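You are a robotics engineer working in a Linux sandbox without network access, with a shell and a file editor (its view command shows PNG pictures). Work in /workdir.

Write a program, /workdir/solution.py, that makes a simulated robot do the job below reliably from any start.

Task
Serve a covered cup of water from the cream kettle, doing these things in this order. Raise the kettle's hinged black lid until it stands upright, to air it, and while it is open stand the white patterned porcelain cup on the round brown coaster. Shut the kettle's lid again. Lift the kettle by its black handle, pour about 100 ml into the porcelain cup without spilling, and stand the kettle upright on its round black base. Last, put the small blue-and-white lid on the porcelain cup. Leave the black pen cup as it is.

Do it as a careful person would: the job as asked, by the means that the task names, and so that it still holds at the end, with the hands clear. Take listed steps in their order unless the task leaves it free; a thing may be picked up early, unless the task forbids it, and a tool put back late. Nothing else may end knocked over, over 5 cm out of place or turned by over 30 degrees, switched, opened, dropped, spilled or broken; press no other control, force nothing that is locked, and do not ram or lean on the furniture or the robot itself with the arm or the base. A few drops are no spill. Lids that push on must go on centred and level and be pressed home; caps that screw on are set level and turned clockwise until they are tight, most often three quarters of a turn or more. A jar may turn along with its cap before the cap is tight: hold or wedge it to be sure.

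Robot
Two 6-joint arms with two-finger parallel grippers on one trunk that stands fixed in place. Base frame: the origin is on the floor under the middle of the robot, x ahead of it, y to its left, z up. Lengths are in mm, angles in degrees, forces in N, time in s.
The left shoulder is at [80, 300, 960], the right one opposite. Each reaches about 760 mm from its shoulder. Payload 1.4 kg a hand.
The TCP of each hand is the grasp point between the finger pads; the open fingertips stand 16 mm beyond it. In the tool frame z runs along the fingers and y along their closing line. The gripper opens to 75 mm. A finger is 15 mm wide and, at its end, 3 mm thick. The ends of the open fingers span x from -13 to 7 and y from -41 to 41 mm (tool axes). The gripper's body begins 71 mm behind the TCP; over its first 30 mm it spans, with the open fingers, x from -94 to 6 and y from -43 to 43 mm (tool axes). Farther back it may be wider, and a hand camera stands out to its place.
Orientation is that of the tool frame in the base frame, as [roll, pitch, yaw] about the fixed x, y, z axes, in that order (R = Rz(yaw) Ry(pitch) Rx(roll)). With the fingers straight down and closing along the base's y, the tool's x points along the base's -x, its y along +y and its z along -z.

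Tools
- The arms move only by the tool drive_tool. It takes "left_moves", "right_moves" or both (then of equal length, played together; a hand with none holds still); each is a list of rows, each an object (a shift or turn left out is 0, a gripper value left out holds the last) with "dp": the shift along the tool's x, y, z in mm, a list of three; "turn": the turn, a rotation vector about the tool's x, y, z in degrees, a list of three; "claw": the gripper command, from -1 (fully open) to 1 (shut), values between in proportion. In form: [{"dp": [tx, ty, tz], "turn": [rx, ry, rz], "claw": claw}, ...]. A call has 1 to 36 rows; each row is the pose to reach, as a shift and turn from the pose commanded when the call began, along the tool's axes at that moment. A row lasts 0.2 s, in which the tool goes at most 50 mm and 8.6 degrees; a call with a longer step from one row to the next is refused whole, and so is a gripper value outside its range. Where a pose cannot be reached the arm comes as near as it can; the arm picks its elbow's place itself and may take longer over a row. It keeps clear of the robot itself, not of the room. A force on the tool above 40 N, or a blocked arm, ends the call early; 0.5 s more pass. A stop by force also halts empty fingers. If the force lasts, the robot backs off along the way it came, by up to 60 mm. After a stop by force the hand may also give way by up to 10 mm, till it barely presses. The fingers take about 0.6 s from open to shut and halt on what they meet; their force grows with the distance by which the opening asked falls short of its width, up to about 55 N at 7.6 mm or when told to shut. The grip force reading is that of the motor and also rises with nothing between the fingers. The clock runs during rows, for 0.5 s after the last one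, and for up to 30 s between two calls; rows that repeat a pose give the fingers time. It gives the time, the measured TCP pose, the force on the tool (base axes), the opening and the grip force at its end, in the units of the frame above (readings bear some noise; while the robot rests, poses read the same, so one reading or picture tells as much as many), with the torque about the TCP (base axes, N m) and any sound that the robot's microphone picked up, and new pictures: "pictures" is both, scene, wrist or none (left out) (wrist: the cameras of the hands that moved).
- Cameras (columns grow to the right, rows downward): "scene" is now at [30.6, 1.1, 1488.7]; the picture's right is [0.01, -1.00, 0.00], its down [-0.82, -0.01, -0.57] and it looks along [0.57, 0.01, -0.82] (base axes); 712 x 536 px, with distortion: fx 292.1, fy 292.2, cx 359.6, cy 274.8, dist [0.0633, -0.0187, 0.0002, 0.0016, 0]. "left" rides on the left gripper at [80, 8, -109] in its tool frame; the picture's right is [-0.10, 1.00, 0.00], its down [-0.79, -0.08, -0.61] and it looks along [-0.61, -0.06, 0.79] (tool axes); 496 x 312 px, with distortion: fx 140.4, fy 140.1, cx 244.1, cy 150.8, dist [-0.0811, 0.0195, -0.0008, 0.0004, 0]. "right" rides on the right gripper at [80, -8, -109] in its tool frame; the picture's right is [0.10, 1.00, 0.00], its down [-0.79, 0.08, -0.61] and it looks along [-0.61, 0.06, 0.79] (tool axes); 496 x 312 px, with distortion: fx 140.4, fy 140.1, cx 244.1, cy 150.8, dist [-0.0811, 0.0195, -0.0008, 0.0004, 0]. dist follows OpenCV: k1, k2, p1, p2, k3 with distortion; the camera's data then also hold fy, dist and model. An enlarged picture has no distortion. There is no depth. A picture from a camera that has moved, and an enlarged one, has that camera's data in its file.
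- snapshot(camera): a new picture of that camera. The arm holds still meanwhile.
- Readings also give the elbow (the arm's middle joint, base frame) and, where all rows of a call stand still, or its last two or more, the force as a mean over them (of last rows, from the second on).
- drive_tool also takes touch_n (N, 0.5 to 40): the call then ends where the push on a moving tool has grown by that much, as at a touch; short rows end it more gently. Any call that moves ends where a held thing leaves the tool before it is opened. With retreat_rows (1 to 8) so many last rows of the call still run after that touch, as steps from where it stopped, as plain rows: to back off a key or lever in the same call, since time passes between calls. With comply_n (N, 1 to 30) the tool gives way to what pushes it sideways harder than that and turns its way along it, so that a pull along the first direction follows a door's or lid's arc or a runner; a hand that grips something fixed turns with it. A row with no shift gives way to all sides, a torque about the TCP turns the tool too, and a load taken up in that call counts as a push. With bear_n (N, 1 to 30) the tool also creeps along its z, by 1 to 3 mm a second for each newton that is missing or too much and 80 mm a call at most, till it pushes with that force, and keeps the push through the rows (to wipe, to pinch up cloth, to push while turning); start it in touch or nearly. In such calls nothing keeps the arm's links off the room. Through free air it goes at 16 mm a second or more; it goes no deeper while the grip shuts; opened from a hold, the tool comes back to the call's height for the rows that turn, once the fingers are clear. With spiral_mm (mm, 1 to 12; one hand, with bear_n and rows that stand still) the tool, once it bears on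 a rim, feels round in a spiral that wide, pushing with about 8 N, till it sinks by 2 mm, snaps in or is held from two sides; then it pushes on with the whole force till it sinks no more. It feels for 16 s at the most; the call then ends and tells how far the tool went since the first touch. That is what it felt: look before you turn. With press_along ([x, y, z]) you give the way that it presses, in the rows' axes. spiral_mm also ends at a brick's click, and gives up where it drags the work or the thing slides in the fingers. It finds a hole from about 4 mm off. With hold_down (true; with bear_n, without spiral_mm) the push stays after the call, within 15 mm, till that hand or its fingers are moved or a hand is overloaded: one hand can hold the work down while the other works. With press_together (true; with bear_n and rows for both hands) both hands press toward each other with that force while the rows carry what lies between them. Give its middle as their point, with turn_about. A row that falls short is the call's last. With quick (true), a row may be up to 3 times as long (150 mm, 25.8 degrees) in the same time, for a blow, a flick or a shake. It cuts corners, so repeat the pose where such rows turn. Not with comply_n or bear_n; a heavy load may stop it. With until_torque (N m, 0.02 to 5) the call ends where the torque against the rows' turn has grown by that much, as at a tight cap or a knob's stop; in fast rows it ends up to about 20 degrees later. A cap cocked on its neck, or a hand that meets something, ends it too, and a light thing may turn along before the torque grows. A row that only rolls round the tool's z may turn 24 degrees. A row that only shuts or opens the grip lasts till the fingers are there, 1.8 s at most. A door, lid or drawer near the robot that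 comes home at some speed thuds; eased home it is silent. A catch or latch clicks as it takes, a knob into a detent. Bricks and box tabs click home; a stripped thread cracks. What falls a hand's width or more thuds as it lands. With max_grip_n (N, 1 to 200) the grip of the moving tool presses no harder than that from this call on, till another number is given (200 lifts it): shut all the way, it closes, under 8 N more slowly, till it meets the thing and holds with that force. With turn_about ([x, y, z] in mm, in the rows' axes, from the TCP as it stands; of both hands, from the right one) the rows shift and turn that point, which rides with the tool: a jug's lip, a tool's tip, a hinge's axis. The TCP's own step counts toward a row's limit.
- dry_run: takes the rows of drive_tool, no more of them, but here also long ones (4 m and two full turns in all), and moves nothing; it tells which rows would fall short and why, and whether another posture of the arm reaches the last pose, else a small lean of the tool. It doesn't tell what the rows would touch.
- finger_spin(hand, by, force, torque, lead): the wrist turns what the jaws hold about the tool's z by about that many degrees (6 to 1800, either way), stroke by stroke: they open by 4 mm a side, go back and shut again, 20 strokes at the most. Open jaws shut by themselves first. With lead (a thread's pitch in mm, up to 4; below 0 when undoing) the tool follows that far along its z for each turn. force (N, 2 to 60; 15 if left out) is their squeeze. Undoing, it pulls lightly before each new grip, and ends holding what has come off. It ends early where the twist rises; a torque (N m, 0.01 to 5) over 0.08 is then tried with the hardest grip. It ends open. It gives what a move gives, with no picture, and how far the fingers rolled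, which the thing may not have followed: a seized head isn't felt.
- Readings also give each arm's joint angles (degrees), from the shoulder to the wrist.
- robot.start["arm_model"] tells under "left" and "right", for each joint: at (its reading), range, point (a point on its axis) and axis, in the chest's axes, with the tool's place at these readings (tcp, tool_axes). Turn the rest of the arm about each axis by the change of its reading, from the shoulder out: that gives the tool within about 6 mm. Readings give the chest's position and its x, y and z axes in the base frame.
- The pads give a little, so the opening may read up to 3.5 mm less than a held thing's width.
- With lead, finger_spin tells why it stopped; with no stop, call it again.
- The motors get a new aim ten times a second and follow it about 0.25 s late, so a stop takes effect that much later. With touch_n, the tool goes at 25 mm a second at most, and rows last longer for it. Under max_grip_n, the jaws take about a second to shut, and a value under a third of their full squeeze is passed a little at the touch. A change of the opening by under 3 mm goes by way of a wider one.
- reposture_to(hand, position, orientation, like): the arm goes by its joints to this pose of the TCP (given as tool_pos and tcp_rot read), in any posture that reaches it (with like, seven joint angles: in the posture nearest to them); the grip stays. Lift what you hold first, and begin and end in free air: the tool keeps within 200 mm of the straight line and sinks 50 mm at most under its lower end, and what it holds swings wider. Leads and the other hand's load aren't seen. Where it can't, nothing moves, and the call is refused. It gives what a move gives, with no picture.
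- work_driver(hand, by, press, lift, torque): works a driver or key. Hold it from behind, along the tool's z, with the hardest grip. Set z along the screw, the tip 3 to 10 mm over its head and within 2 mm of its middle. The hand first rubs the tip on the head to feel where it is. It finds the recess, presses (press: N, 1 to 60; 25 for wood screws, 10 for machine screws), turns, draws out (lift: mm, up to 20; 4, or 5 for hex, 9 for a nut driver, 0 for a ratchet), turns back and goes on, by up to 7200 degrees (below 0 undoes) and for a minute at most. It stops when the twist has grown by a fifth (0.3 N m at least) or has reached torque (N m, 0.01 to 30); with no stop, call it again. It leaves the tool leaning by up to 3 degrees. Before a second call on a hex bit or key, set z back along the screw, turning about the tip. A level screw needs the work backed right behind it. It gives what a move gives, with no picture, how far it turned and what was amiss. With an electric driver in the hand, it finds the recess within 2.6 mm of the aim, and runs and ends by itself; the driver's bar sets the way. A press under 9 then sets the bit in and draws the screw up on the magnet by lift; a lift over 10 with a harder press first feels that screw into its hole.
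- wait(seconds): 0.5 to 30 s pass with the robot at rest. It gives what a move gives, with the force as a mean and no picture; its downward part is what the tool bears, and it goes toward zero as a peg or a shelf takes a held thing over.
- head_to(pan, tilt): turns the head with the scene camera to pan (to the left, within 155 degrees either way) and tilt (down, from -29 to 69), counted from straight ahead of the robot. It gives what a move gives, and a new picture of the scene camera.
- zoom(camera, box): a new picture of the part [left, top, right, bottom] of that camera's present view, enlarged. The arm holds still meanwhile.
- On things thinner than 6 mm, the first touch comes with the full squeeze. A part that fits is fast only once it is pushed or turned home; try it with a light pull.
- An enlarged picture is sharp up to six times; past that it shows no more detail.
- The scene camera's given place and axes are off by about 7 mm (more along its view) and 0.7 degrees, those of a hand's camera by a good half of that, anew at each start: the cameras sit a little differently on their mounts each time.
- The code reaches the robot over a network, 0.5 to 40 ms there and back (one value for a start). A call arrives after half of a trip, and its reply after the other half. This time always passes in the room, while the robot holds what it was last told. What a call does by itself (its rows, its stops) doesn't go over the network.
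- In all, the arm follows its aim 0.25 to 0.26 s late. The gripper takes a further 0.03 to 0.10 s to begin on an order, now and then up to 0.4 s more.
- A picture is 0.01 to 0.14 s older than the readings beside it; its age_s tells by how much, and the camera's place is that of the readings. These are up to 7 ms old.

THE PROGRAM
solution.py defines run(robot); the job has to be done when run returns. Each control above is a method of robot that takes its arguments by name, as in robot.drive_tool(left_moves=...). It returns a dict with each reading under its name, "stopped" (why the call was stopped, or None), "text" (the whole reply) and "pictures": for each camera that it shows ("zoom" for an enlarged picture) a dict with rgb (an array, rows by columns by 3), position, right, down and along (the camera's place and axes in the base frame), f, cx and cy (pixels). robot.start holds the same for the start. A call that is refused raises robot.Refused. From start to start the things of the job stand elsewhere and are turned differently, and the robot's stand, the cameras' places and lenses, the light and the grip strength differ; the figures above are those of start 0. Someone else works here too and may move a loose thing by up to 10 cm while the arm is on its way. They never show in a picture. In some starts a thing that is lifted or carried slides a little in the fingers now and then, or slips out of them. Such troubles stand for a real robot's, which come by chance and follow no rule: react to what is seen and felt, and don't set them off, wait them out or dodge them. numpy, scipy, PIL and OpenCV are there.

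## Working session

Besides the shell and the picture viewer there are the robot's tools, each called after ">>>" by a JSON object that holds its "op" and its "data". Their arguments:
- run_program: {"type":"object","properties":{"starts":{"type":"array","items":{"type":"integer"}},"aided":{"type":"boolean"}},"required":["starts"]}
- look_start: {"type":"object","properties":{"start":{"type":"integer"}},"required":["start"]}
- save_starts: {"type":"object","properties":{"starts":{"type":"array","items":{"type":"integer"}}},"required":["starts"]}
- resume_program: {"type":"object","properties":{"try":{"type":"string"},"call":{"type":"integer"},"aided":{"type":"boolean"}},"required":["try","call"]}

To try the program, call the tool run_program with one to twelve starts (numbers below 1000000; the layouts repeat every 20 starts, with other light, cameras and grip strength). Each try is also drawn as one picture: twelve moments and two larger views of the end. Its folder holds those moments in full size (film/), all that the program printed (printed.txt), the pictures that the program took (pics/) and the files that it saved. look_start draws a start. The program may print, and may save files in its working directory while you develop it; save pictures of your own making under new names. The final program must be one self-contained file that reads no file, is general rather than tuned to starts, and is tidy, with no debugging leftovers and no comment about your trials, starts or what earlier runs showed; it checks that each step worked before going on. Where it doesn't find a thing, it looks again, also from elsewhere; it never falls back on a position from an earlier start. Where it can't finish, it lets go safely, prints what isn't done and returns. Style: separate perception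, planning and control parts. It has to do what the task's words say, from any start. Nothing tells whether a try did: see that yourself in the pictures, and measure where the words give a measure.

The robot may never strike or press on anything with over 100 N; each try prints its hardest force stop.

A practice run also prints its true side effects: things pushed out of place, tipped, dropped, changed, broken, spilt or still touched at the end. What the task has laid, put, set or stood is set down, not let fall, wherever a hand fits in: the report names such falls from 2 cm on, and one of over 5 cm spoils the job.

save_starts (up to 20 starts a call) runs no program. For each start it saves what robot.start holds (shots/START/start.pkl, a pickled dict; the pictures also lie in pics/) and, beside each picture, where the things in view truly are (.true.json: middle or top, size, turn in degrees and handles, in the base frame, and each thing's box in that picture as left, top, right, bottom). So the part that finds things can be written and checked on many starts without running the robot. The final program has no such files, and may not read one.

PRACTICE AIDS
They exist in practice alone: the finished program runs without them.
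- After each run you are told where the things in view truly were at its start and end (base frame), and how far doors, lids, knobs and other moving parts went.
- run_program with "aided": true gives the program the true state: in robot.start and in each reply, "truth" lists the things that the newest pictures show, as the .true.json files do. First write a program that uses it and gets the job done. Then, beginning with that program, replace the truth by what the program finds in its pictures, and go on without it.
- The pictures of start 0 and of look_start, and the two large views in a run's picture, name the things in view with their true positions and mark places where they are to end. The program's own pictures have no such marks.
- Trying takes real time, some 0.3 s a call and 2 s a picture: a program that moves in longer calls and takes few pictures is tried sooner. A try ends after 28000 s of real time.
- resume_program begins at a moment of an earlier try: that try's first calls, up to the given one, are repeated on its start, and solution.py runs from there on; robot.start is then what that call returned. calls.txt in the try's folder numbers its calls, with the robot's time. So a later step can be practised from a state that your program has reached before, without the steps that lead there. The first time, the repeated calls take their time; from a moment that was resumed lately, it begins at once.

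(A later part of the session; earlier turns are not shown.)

View /workdir/pics/m.png

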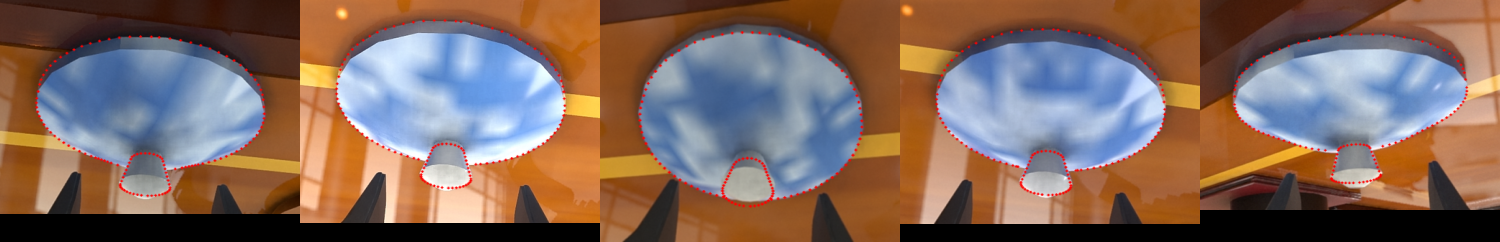

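```bash
cd /workdir && wc -l src/*.py && cat src/a_geometry.py src/b_shapes.py
```

```text
  186 src/a_geometry.py
  131 src/b_shapes.py
  146 src/c1_outlines.py
  199 src/c2_fitting.py
  193 src/c3_eyes.py
  280 src/d_planning.py
  176 src/e_control.py
  367 src/f_job.py
 1678 total
"""Serve a covered cup of water from the kettle.

The parts, in order: geometry, the known shapes, perception, planning, control, and the job itself.
Lengths are in mm, angles in degrees and forces in N, in the robot's base frame unless noted.
"""
from collections import Counter
from contextlib import suppress
from itertools import product
from typing import Callable, NamedTuple

import cv2
import numpy as np
from scipy.spatial.transform import Rotation


class Trouble(Exception):
    """A step did not go as planned."""


# ======================================================================================
# Geometry
# ======================================================================================

X, Y, UP = np.eye(3)
SIDES = ("left", "right")
norm = np.linalg.norm


def other_side(side):
    return SIDES[1 - SIDES.index(side)]


def unit(v):
    return v / norm(v, axis=-1, keepdims=True)


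def matrix(turn):
    return cv2.Rodrigues(np.radians(np.asarray(turn, float)))[0]


def turn_of(R):
    return Rotation.from_matrix(R).as_rotvec(degrees=True)


def rot(axis, angle):
    return matrix(axis * angle)


def sin(angle):
    return np.sin(np.radians(angle))


def cos(angle):
    return np.cos(np.radians(angle))


def flat(bearing):
    """Level unit vectors at these bearings."""
    return np.stack([cos(bearing), sin(bearing), np.zeros(np.shape(bearing))], -1)


def bearing_of(v):
    return np.degrees(np.arctan2(v[1], v[0]))


def angle_between(a, b):
    return np.degrees(np.arccos(np.clip(a @ b, -1, 1)))


def apart(a, b):
    """Level distance between two points."""
    return norm((a - b)[..., :2], axis=-1)


class Pose(NamedTuple):
    p: np.ndarray
    R: np.ndarray = np.eye(3)

    def __matmul__(self, other):
        return Pose(self.at(other.p), self.R @ other.R)

    def at(self, points):
        return np.asarray(points, float) @ self.R.T + self.p

    def inverse(self):
        return Pose(-self.R.T @ self.p, self.R.T)

    def shifted(self, shift):
        return Pose(self.p + shift, self.R)

    def backed(self, distance):
        return self.shifted(-distance * self.R[:, 2])

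    def turned(self, R, centre):
        return Pose(centre + R @ (self.p - centre), R @ self.R)

    def gap(self, other):
        """Distance and angle to another pose."""
        return norm(other.p - self.p), norm(turn_of(other.R @ self.R.T))

    def towards(self, other, part):
        turn = turn_of(other.R @ self.R.T)
        return Pose(self.p + part * (other.p - self.p), matrix(part * turn) @ self.R)

    def squared(self):
        """With the rounding errors taken out of its axes."""
        return Pose(self.p, matrix(turn_of(self.R)))

    def upright(self):
        return Pose(self.p, rot(UP, bearing_of(self.R[:, 1]) - 90))


def subdivide(poses, step, turn):
    """The way through these poses, without the first, in steps of limited length and angle."""
    way = []
    for a, b in zip(poses, poses[1:]):
        distance, angle = a.gap(b)
        count = int(max(distance / step, angle / turn)) + 1
        way += [a.towards(b, (i + 1) / count) for i in range(count)]
    return way


def tool_axes(heading, pitch, roll=0.0):
    """Fingers along a heading and pitched down; with no roll they close level, camera below."""
    return rot(UP, heading) @ rot(Y, pitch + 90) @ rot(UP, roll)


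class Chain:
    """Kinematics of one arm: azimuth, shoulder, elbow, wrist pitch, wrist yaw, roll."""

    UPPER, FORE, LINK, HAND, OFFSET, NECK, BEND = 264.0, 252.2, 74.0, 166.3, 44.0, 20.0, 13.8
    LOW = np.array([-148, -88, 2, -88, -88, -118.0])
    HIGH = np.array([148, 118, 175, 88, 88, 118.0])

    def __init__(self, side):
        self.sign = 1 if side == "left" else -1
        self.root = np.array([60.0, 300.0 * self.sign, 960.0])

    def solve(self, pose):
        """Joint angles for a tool pose, and the room (mm) that is left to the arm's limits."""
        x, z = pose.R[:, 0], pose.R[:, 2]
        wrist = pose.p - self.OFFSET * x - self.HAND * z - self.root
        azimuth = bearing_of(wrist)
        out = flat(azimuth)
        link = np.degrees(np.arctan2(z @ out, z[2])) % 360
        a, b = wrist @ out - self.NECK - self.LINK * sin(link), wrist[2] - self.LINK * cos(link)
        span = np.hypot(a, b)
        fold = (span ** 2 - self.UPPER ** 2 - self.FORE ** 2) / (2 * self.UPPER * self.FORE)
        fold = np.degrees(np.arccos(np.clip(fold, -1, 1)))
        lean = np.arctan2(self.FORE * sin(fold), self.UPPER + self.FORE * cos(fold))
        shoulder, elbow = np.degrees(np.arctan2(a, b) - lean), fold + self.BEND
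        plain = cos(link) * out - sin(link) * UP
        roll = np.degrees(np.arctan2(-pose.R[:, 1] @ plain, x @ plain))
        yaw = 90 - angle_between(z, flat(azimuth + 90))
        q = np.array([azimuth, shoulder, elbow, link - shoulder - elbow, yaw, roll])
        return q, min(self.UPPER + self.FORE - span, 2 * (q - self.LOW).min(), 2 * (self.HIGH - q).min())

    def joints(self, pose):
        return self.solve(pose)[0]

    def room(self, pose):
        return self.solve(pose)[1]

    def skeleton(self, q):
        """Shoulder, elbow, wrist pitch joint and wrist yaw joint."""
        out = flat(q[0])
        slopes = np.array([90, q[1], q[1] + q[2] - self.BEND, q[1:4].sum()])[:, None]
        lengths = np.array([self.NECK, self.UPPER, self.FORE, self.LINK])[:, None]
        return self.root + np.cumsum(lengths * (sin(slopes) * out + cos(slopes) * UP), axis=0)

    def pose(self, q):
        R = rot(UP, q[0]) @ rot(Y, q[1:4].sum()) @ rot(X, -q[4]) @ rot(UP, q[5])
        return Pose(self.skeleton(q)[-1] + R @ [self.OFFSET, 0, self.HAND], R)

    def torques(self, q, weight, centre):
        """Joint torques (N m) that hold a weight whose centre is given in the tool frame."""
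        shoulder, elbow, pitch, yaw = self.skeleton(q)
        pose, across = self.pose(q), flat(q[0] + 90)
        axes = np.array([UP, across, across, across, -rot(across, q[1:4].sum()) @ flat(q[0]), pose.R[:, 2]])
        levers = pose.at(centre) - np.array([self.root, shoulder, elbow, pitch, yaw, yaw])
        return weight * np.cross(axes, levers)[:, 2] / 1000


CHAINS = {side: Chain(side) for side in SIDES}


# ======================================================================================
# The known shapes. A thing's frame has its origin at the middle of its foot; the
# kettle's x axis points to its spout.
# ======================================================================================

DESK = 780.0
CUP_RADIUS, CUP_BORE, CUP_HEIGHT = 37.75, 33.6, 85.0
CUP_LID_RADIUS, CUP_LID_HEIGHT = 39.8, 32.0
COASTER_RADIUS, COASTER_HEIGHT = 63.5, 8.0
BASE_RADIUS, BASE_HEIGHT, BASE_FLOOR = 90.4, 22.0, 16.5
PEN_CUP_RADIUS, PEN_CUP_HEIGHT = 36.0, 106.0
KETTLE_RADIUS = 78.0
LIP = np.array([77.0, 0.0, 194.0])
HINGE = np.array([-62.0, 0.0, 199.0])
KNOB = np.array([12.6, 0.0, 221.8])
TOP_BAR = np.array([-75.0, 0.0, 178.0])
LID_OPEN = 82.0

# What each thing is to be stood on, with that support's radius and height, and how far off centre will do.
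SUPPORTS = {"cup": ("coaster", COASTER_RADIUS, COASTER_HEIGHT, 18),
            "kettle": ("base", BASE_RADIUS, BASE_FLOOR, 12),
            "cup lid": ("cup", CUP_RADIUS, CUP_HEIGHT, 6)}

# Upright cylinders (x, y, radius, height) that enclose each standing thing.
POSTS = {
    "kettle": [(0, 0, 80, 90), (0, 0, 72, 165), (0, 0, 64, 204), (13, 0, 13, 228), (66, 0, 14, 196),
               (-92, 0, 14, 191), (-122, 0, 16, 182), (-50, 88, 20, 30)],
    "cup": [(0, 0, 39, CUP_HEIGHT)],
    "cup lid": [(0, 0, 40, 18), (0, 0, 10, CUP_LID_HEIGHT)],
    "coaster": [(0, 0, COASTER_RADIUS, COASTER_HEIGHT)],
    "base": [(0, 0, BASE_RADIUS, BASE_HEIGHT)],
    "pen cup": [(0, 0, 38, PEN_CUP_HEIGHT)],
}
OPEN_LID_POSTS = [(-62, 0, 40, 300), (-52, 45, 20, 300), (-52, -45, 20, 300)]


def ring(radius, height, count):
    return flat(np.arange(count) * 360 / count) * radius + height * UP


def balls(points, radius):
    return np.column_stack([points, np.broadcast_to(radius, len(points))])


def placed(pose, shape):
    return balls(pose.at(shape[:, :3]), shape[:, 3])


# Balls (x, y, z, radius) that fill whatever moves.
BALLS = {
    "kettle": np.vstack([[(0, 0, 78, 74), (0, 0, 138, 67), (62, 0, 184, 14), (13, 0, 220, 13),
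                          (-55, 92, 24, 16), (-120, 0, 60, 20), (-122, 0, 110, 18), (-115, 0, 160, 22)],
                         balls(ring(64, 14, 12), 14), balls(ring(48, 190, 10), 14)]),
    "cup": np.vstack([[(0, 0, 46, 38)], balls(ring(20, 8, 6), 8), balls(ring(30, 77, 8), 8)]),
    "cup lid": np.vstack([[(0, 0, 16, 16)], balls(ring(31, 9, 14), 9), balls(ring(19, 11, 8), 9)]),
}
FINGERS = np.array([(x, sign * y, z, r) for sign in (1, -1)
                    for x, y, z, r in ((0, 22, 8, 8), (-12, 24, -16, 18), (-32, 26, -48, 28))])
PALM = np.array([(-64, 28, -86, 34), (-64, -28, -86, 34), (-22, 28, -86, 32), (-22, -28, -86, 32),
                 (-44, 0, -122, 38), (-44, 0, -166, 42), (-88, 0, -166, 36)], float)


def camera_mount(side):
    return np.array([80.0, 8.0 * CHAINS[side].sign, -109.0])


def hand_balls(side):
    """The gripper's body and the camera on its stalk."""
    return np.vstack([PALM, balls(camera_mount(side) - np.outer((70, 52, 34, 18, 0), X), (8, 8, 8, 8, 19))])


def arm_balls(side, pose):
    """The whole arm but for its fingers."""
    chain = CHAINS[side]
    shoulder, elbow, pitch, yaw = chain.skeleton(chain.joints(pose))
    parts = np.linspace(0.15, 0.85, 6)[:, None]
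    return np.vstack([placed(pose, hand_balls(side)),
                      balls([shoulder, elbow, pitch, (pitch + yaw) / 2], [55, 62, 42, 40]),
                      balls(shoulder + parts * (elbow - shoulder), 40),
                      balls(elbow + parts * (pitch - elbow), np.linspace(48, 32, 6))])


def hidden(eye, points, shape):
    """Which of the points these balls hide from the eye."""
    sight = eye - points
    offset = shape[None, :, :3] - points[:, None]
    part = np.clip(np.einsum("pbk,pk->pb", offset, sight) / (sight ** 2).sum(1)[:, None], 0, 1)
    return (norm(offset - part[..., None] * sight[:, None], axis=2) < shape[:, 3]).any(1)


def lid_pose(kettle, angle):
    """The kettle's frame, carried along with its lid when that is raised."""
    return kettle @ Pose(np.zeros(3)).turned(rot(Y, -angle), HINGE)


class Scene(NamedTuple):
    """Where the things stand, how far the kettle's lid is raised, and where the head is."""
    things: dict
    lid_angle: float
    eye: np.ndarray

    def frame(self, name):
        return lid_pose(self.things["kettle"], self.lid_angle) if name == "kettle lid" else self.things[name]

    def having(self, name, pose):
        return self._replace(things={**self.things, name: pose})

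    def without(self, name):
        return self._replace(things={other: pose for other, pose in self.things.items() if other != name})

    def shifted(self, shift):
        return self._replace(things={name: pose.shifted(shift) for name, pose in self.things.items()})

    def under(self, point, name):
        """What the named thing would rest on at this point; None is the desk."""
        support, radius, _, _ = SUPPORTS[name]
        return support if support in self.things and apart(point, self.things[support].p) < radius else None

    def seat(self, name):
        """Where the named thing's foot belongs."""
        support, _, height, _ = SUPPORTS[name]
        return self.things[support].p + height * UP

    def seated(self, name):
        support, _, _, tolerance = SUPPORTS[name]
        if name not in self.things or support not in self.things:
            return False
        off = self.things[name].p - self.seat(name)
        return norm(off[:2]) < tolerance and abs(off[2]) < 10
```

```bash
cd /workdir && cat src/c1_outlines.py src/c2_fitting.py
```

```text
# ======================================================================================
# Perception, first part: the outlines that the shapes show to a camera
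# ======================================================================================

PALE, DARK, TAN = range(3)


class Outline(NamedTuple):
    """Points on the edges of a shape, unit normals that point off it across the sight, and its tone there."""
    points: np.ndarray
    normals: np.ndarray
    tones: np.ndarray

    def only(self, chosen):
        return Outline(*(part[chosen] for part in self))

    def placed(self, pose):
        return Outline(pose.at(self.points), self.normals @ pose.R.T, self.tones)


def joined(*outlines):
    return Outline(*map(np.concatenate, zip(*outlines)))


def along(corners, lengths, spacing):
    """Pairs of neighbouring places at even spacing along a line."""
    marks = np.append(0, np.cumsum(lengths))
    count = int(marks[-1] / spacing) + 1
    places = (np.arange(count) + 0.5) * marks[-1] / count
    return [np.column_stack([np.interp(places + nudge, marks, c) for c in corners.T]) for nudge in (-0.2, 0.2)]


def edge(eye, behind, ahead, tone):
    """The edge that runs from behind to ahead with the shape on its left, as the eye sees it."""
    points = (behind + ahead) / 2
    return Outline(points, unit(np.cross(ahead - behind, eye - points)), np.full(len(points), tone))


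def line(eye, corners, tone, spacing=5.0):
    corners = np.array(corners, float)
    return edge(eye, *along(corners, norm(np.diff(corners, axis=0), axis=1), spacing), tone)


def lathe(eye, profile, tone, spacing=5.0):
    """The outline of a shape turned about z, from its (radius, height) going up. Open ends show their near arc."""
    profile = np.array(profile, float)
    (radius, height), (flare, rise) = profile[:-1].T, np.diff(profile, axis=0).T
    grazing = (radius + flare / np.maximum(rise, 1e-6) * (eye[2] - height)) / max(norm(eye[:2]), 1e-6)
    angles = np.concatenate([[0], np.repeat(np.degrees(np.arccos(np.clip(grazing, -1, 1))), 2), [0]])
    path = np.column_stack([np.repeat(profile, 2, axis=0), angles])
    steps = np.diff(path, axis=0)
    ends = along(path, norm(steps[:, :2], axis=1) + path[1:, 0] * np.radians(abs(steps[:, 2])), spacing)
    shown = (ends[0][:, 2] % 180 != 0) & (ends[1][:, 2] % 180 != 0)
    right, left = ([end[shown, :1] * flat(bearing_of(eye) + side * end[shown, 2]) + end[shown, 1:2] * UP
                    for end in ends] for side in (1, -1))
    return joined(edge(eye, *right, tone), edge(eye, *left[::-1], tone))


def tube(eye, corners, radius, tone):
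    middle = line(eye, corners, tone)
    sight = eye - middle.points
    toward = radius * sight / (sight ** 2).sum(1, keepdims=True)
    sides = [unit(side * middle.normals + toward) for side in (1, -1)]
    return joined(*(Outline(middle.points + radius * normals, normals, middle.tones) for normals in sides))


BODY = np.array([(78.4, 16.3), (78.4, 24), (76, 50), (70.5, 100), (64.1, 160), (59.2, 192.5)])
HANDLE = [(-66, 177.2), (-92, 179.7), (-102.4, 178.4), (-112.3, 173.2), (-119.4, 165), (-122.2, 152), (-127.1, 76),
          (-126, 63.8), (-119.2, 51.7), (-106.8, 44), (-80.3, 37)]
GAUGE = [(68, 33.7), (88, 33.7), (88, 144.7), (68, 144.7), (68, 33.7)]  # bearing and height on the body
PROFILES = {
    "kettle": (PALE, 9, BODY),
    "cup": (PALE, 4, [(0, 0), (27.3, 0), (34.2, 14), (37, 24), (CUP_RADIUS, CUP_HEIGHT), (0, CUP_HEIGHT)]),
    "cup lid": (PALE, 3, [(0, 1.5), (39.3, 1.5), (39.5, 5.4), (25, 16.8), (6, 22), (0, 22)]),
    "coaster": (TAN, 5, [(COASTER_RADIUS - 0.1, COASTER_HEIGHT - 0.1), (COASTER_RADIUS, COASTER_HEIGHT),
                         (0, COASTER_HEIGHT)]),
    "base": (DARK, 6, [(0, 0), (88, 0), (BASE_RADIUS, BASE_HEIGHT), (0, BASE_HEIGHT)]),
    "pen cup": (DARK, 6, [(0, 6), (33, 6), (PEN_CUP_RADIUS, PEN_CUP_HEIGHT), (0, PEN_CUP_HEIGHT)]),
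}
FINGER_EDGE = np.array([(6, 15.6, -32), (6, 9.8, -20), (6, 4.7, 0), (6, 2.7, 13.7), (6, 0, 13.7),
                        (-5.8, 0, 13.7), (-23.8, 0, -10), (-35, 0, -28)])


def fingers_outline(eye, width):
    finger = FINGER_EDGE + width / 2 * Y
    return joined(line(eye, finger, DARK, 2.5), line(eye, finger[::-1] * (1, -1, 1), DARK, 2.5))


def finger_balls(width):
    """The fingers, closely filled, to tell what they hide."""
    filling = ((1, 1.5, 10, 5), (0, 3, -1, 6), (-2, 5, -14, 9), (-5, 8, -30, 13), (-8, 12, -52, 20),
               (-12, 1, 2, 4), (-20, 3, -12, 6), (-30, 6, -30, 9))
    return np.array([(x, side * (y + width / 2), z, radius) for x, y, z, radius in filling for side in (1, -1)])


def body_radius(height):
    return np.interp(height, BODY[:, 1], BODY[:, 0])


def unhidden(eye, outline):
    """Without the points that the kettle's body hides."""
    ray = outline.points + np.array([3, 8, 16, 28, 45, 70, 100])[:, None, None] * unit(eye - outline.points)
    inside = (norm(ray[..., :2], axis=2) < body_radius(ray[..., 2]) - 1.5) & (abs(ray[..., 2] - 100) < 99)
    return outline.only(~inside.any(0))


def lid_outline(eye, angle):
    """The kettle's lid and its knob, in the kettle's frame."""
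    frame = lid_pose(Pose(np.zeros(3)), angle)
    local = frame.inverse().at(eye)
    plate = lathe(local, [(0, 196), (58.4, 196), (58.4, 201), (51.4, 203.5), (0, 205.5)], DARK)
    head = lathe(local - KNOB, [(0, -5.2), (7.3, -5.2), (11.3, -2.2), (11.3, 2.2), (7.3, 5.2), (0, 5.2)], DARK, 2.5)
    return unhidden(eye, joined(plate.only(plate.points[:, 0] < 36), head.placed(Pose(KNOB))).placed(frame))


def kettle_outline(eye, lid_angle):
    body, foot = lathe(eye, BODY, PALE), lathe(eye, [(0, 0), (76.2, 0), BODY[0]], DARK)
    spout = (body.points[:, 0] > 42) & (body.points[:, 2] > 160)
    gauge = line(eye, [body_radius(z) * flat(bearing) + z * UP for bearing, z in GAUGE], DARK)
    handle = tube(eye, [(x, 0, z) for x, z in HANDLE], 11, DARK)
    return joined(body.only(~spout), foot.only(foot.points[:, 2] < 15), unhidden(eye, joined(gauge, handle)),
                  lid_outline(eye, lid_angle))


def mouth_outline(eye):
    """The cup's rim, which is lit more brightly than the walls beside it."""
    inner = line(eye, ring(CUP_BORE, CUP_HEIGHT, 40)[np.arange(40, -1, -1) % 40], PALE, 4)
    outer = line(eye, CUP_RADIUS * flat(bearing_of(eye) + np.arange(-60, 61, 10)) + CUP_HEIGHT * UP, PALE, 4)
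    rim = joined(inner, outer)
    return rim.only(unit(eye - rim.points)[:, 2] > 0.2)


def round_outline(eye, name):
    tone, spacing, profile = PROFILES[name]
    return lathe(eye, profile, tone, spacing)


def shape_of(name, lid_angle=0.0):
    """A function that gives a thing's outline in its own frame, for an eye given in that frame."""
    if name == "kettle":
        return lambda eye: kettle_outline(eye, lid_angle)
    if name == "cup":
        return lambda eye: joined(round_outline(eye, name), mouth_outline(eye))
    return lambda eye: round_outline(eye, name)


# ======================================================================================
# Perception, second part: fitting outlines to pictures
# ======================================================================================

class View:
    """A picture with its camera, and the balls that stand in the way of its sight."""

    def __init__(self, picture, shift=0.0):
        self.rgb = np.asarray(picture["rgb"], np.float32)
        self.eye = np.array(picture["position"], float) + shift
        self.axes = np.array([picture[key] for key in ("right", "down", "along")], float)
        self.focal = np.array([picture["f"], picture.get("fy", picture["f"])], float)
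        self.centre = np.array([picture["cx"], picture["cy"]], float)
        self.radial = picture.get("dist", (0, 0))[:2]
        self.size, self.blockers, self.blurs = np.array(self.rgb.shape[1::-1]), np.zeros((0, 4)), {}

    def project(self, points):
        local = (points - self.eye) @ self.axes.T
        plane = local[..., :2] / np.maximum(local[..., 2:], 1)
        square = np.minimum((plane ** 2).sum(-1, keepdims=True), 5)
        return self.centre + self.focal * plane * (1 + square * (self.radial[0] + square * self.radial[1]))

    def frames(self, points):
        pixels = self.project(points)
        return ((pixels > 1) & (pixels < self.size - 2)).all(-1)

    def shows(self, points):
        return self.frames(points) & ~hidden(self.eye, points, self.blockers)

    def grain(self, point):
        """The size of a pixel at this point."""
        return max((point - self.eye) @ self.axes[2], 1) / self.focal[0]

    def blurred(self, pixels):
        level = round(2 * np.log2(np.clip(pixels, 0.5, 16)))
        if level not in self.blurs:
            self.blurs[level] = cv2.GaussianBlur(self.rgb, (0, 0), 2 ** (level / 2))
        return self.blurs[level]

    def colours(self, image, points):
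        """Of a two-dimensional array of points."""
        return cv2.remap(image, self.project(points).astype(np.float32), None, cv2.INTER_LINEAR,
                         borderMode=cv2.BORDER_REPLICATE)


def ramp(value, zero, one):
    return np.clip((value - zero) / (one - zero), 0, 1)


def edge_strength(inner, outer, tones):
    """From 0 to 1: how well a pair of colours fits an edge with a tone on its inner side. Tones go by column."""
    red, green, blue = np.moveaxis(inner + 8, -1, 0)
    change = np.log((inner + 20) / (outer + 20))
    rise = change[..., 2]
    fall = np.log((outer.max(-1) + 20) / (inner.max(-1) + 20))
    pale = ramp(blue / red, 0.4, 0.6) * ramp(blue, 35, 70) * np.maximum(rise, norm(change, axis=-1) / 5)
    dark = ramp(inner.max(-1), 130, 80) * fall
    tan = ramp(abs(green / red - 0.64), 0.22, 0.12) * ramp(red, 70, 110) * 2.5 * norm(change, axis=-1)
    strength = np.maximum(np.choose(tones, (pale, dark, tan)), 0)
    return strength / (strength + 0.25)


def match(view, outline, shifts, reach):
    """How well the outline matches at each of these shifts, judged by the colours within reach of it."""
    if len(outline.points) < 8:
        return np.zeros(len(shifts))
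    grain = view.grain(outline.points[0])
    image, offsets = view.blurred(reach / grain / 2), max(reach, 1.2 * grain) * outline.normals
    inner, outer = (view.colours(image, shifts[:, None] + outline.points + side * offsets) for side in (-1, 1))
    return edge_strength(inner, outer, outline.tones).mean(1)


def find_edges(view, outline, reach):
    """How far along its normal each point's edge lies, and how strong that is."""
    grain = view.grain(outline.points.mean(0))
    step = max(reach / 12, 0.6 * grain)
    count = int(reach / step) + 4
    offsets = step * np.arange(-count, count + 1)
    colours = view.colours(view.blurred(step / grain), outline.points + offsets[:, None, None] * outline.normals)
    offsets = offsets[2:-2, None]
    strength = edge_strength(colours[:-4], colours[4:], outline.tones)
    steep = norm(colours[1:-3] - colours[3:-1], axis=-1)
    peak = (steep[1:-1] >= steep[:-2]) & (steep[1:-1] > steep[2:])
    worth = peak * strength[1:-1] * np.exp(-0.5 * (offsets[1:-1] / max(reach, 2 * step)) ** 2)
    row, column = worth.argmax(0) + 1, np.arange(len(outline.points))
    before, here, after = (steep[row + k, column] for k in (-1, 0, 1))
    part = np.clip(0.5 * (after - before) / np.maximum(2 * here - before - after, 1e-6), -0.5, 0.5)
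    return offsets[row, 0] + part * step, strength[row, column] * peak[row - 1, column]


class Fit(NamedTuple):
    score: float  # the share of the outline in sight that lies on an edge of the picture
    pose: Pose
    share: float  # of the whole outline that is in sight


def in_sight(view, shape, pose):
    outline = shape(pose.inverse().at(view.eye)).placed(pose)
    return outline.only(view.shows(outline.points))


def refine(view, shape, pose, prior, spread, reaches):
    """Pull a pose on to the picture's edges. It is expected within spread (3 shifts, 3 turns) of the prior."""
    stiffness = np.diag(1 / np.square(np.multiply(spread, [1, 1, 1] + [np.pi / 180] * 3)))
    for reach in reaches:
        outline = in_sight(view, shape, pose)
        if len(outline.points) < 12:
            return Fit(0.0, pose, 0.0)
        found, strength = find_edges(view, outline, reach)
        centre = outline.points.mean(0)
        slopes = np.hstack([outline.normals, np.cross(outline.points - centre, outline.normals)])
        back = np.append(prior.at(pose.inverse().at(centre)) - centre, np.radians(turn_of(prior.R @ pose.R.T)))
        noise, step = max(0.5, 0.5 * view.grain(centre)), np.zeros(6)
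        for width in np.geomspace(reach, max(reach / 4, noise), 4):
            weights = strength / (1 + ((found - slopes @ step) / width) ** 2) ** 2 / (3 * width) ** 2
            step = np.linalg.solve(slopes.T * weights @ slopes + stiffness, slopes.T @ (weights * found) + stiffness @ back)
        pose = pose.turned(matrix(np.degrees(step[3:])), centre).shifted(step[:3]).squared()
    near = np.exp(-0.5 * ((found - slopes @ step) / (2 * noise)) ** 2)
    return Fit((near * ramp(strength, 0.1, 0.5)).mean(), pose, len(near) / len(shape(pose.inverse().at(view.eye)).points))


def peaks(scores, places, count, distance):
    """The indices of the best places that lie well apart."""
    chosen, scores = [], scores.copy()
    for _ in range(count):
        chosen.append(scores.argmax())
        scores[norm(places - places[chosen[-1]], axis=1) < distance] = -1
    return chosen


def lock_on(view, shape, guess, leeway, spread):
    """The best fit of a shape that lies up to leeway across the sight from where it is guessed."""
    outline = in_sight(view, shape, guess)
    if len(outline.points) < 12:
        return Fit(0.0, guess, 0.0)
    sight = unit(outline.points.mean(0) - view.eye)
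    across = unit(np.cross(sight, view.axes[1]))
    marks = np.linspace(-leeway, leeway, 2 * int(leeway / 3) + 1)
    shifts = np.array(list(product(marks, marks))) @ [across, np.cross(sight, across)]
    if spread[2] < spread[0] / 3:
        shifts -= shifts[:, 2:] * sight / sight[2]
    scores = match(view, outline, shifts, 3.5)
    reaches = ((20, 14) if leeway > 30 else ()) + (10, 7, 4, 2.5, 2)
    fits = [refine(view, shape, guess.shifted(shifts[k]), guess, spread, reaches) for k in peaks(scores, shifts, 3, 9)]
    return max(fits, key=lambda fit: fit.score)


def scan_desk(view, name, count):
    """The places on the desk where a thing's outline matches best."""
    marks = np.arange(-50, 50, 5.0)
    shifts = np.array(list(product(marks, marks, [0])))
    places, scores = [], []
    for x, y in product(range(330, 950, 100), range(-650, 651, 100)):
        cell = np.array([x, y, DESK])
        outline = round_outline(view.eye - cell, name).placed(Pose(cell))
        if view.frames(cell):
            places.append(cell + shifts)
            scores.append(match(view, outline, shifts, 4))
    places, scores = np.vstack(places), np.concatenate(scores)
    return places[peaks(scores, places, count, 30)]


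def best_bearing(view, place):
    """The pose of the kettle at this place, by where its handle shows."""
    poses = [Pose(place, rot(UP, bearing)) for bearing in range(0, 360, 6)]
    return max(poses, key=lambda pose: match(view, in_sight(view, shape_of("kettle"), pose), np.zeros((1, 3)), 4)[0])


def best_lid_angle(view, kettle):
    def score(angle):
        outline = in_sight(view, lambda eye: lid_outline(eye, angle), kettle)
        return match(view, outline, np.zeros((1, 3)), 1.5)[0]
    return float(max(range(0, 87), key=score))


def water_level(view, cup):
    """The height in the cup at which its far wall turns darker and bluer; 0 where no water shows."""
    eye, heights = cup.inverse().at(view.eye), np.arange(CUP_HEIGHT - 4, 6, -0.25)
    wall = CUP_BORE * flat(bearing_of(-eye) + np.arange(-60, 61, 3)) + heights[:, None, None] * UP
    at_rim = wall + (eye - wall) * (CUP_HEIGHT - wall[..., 2:]) / (eye[2] - wall[..., 2:])
    shown = norm(at_rim[..., :2], axis=-1) < CUP_BORE - 1.5
    shown &= view.shows(cup.at(wall).reshape(-1, 3)).reshape(shown.shape)
    red, _, blue = np.moveaxis(np.log(view.colours(view.blurred(1.5), cup.at(wall)) + 10), -1, 0)
    dryness = red + 2 * (red - blue)
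    falls = np.ma.array(dryness[:-16] - dryness[16:], mask=~(shown[:-16] & shown[16:]))
    scores = np.where(falls.count(1) >= 8, np.ma.median(falls, 1).filled(0), 0)
    row = scores.argmax()
    if scores[row] < 0.25:
        return 0.0
    band = slice(max(row - 4, 0), row + 21)
    steepest = np.gradient(dryness, axis=0)[band].argmin(0)[~np.ma.getmaskarray(falls)[row]]
    return float(np.median(heights[band][steepest]))


def volume_at(level):
    """What the cup holds (ml) when filled to this height."""
    return float(np.interp(level, (8, 14, 24, 38, CUP_HEIGHT), (0, 16, 49, 97.5, 264)))
```

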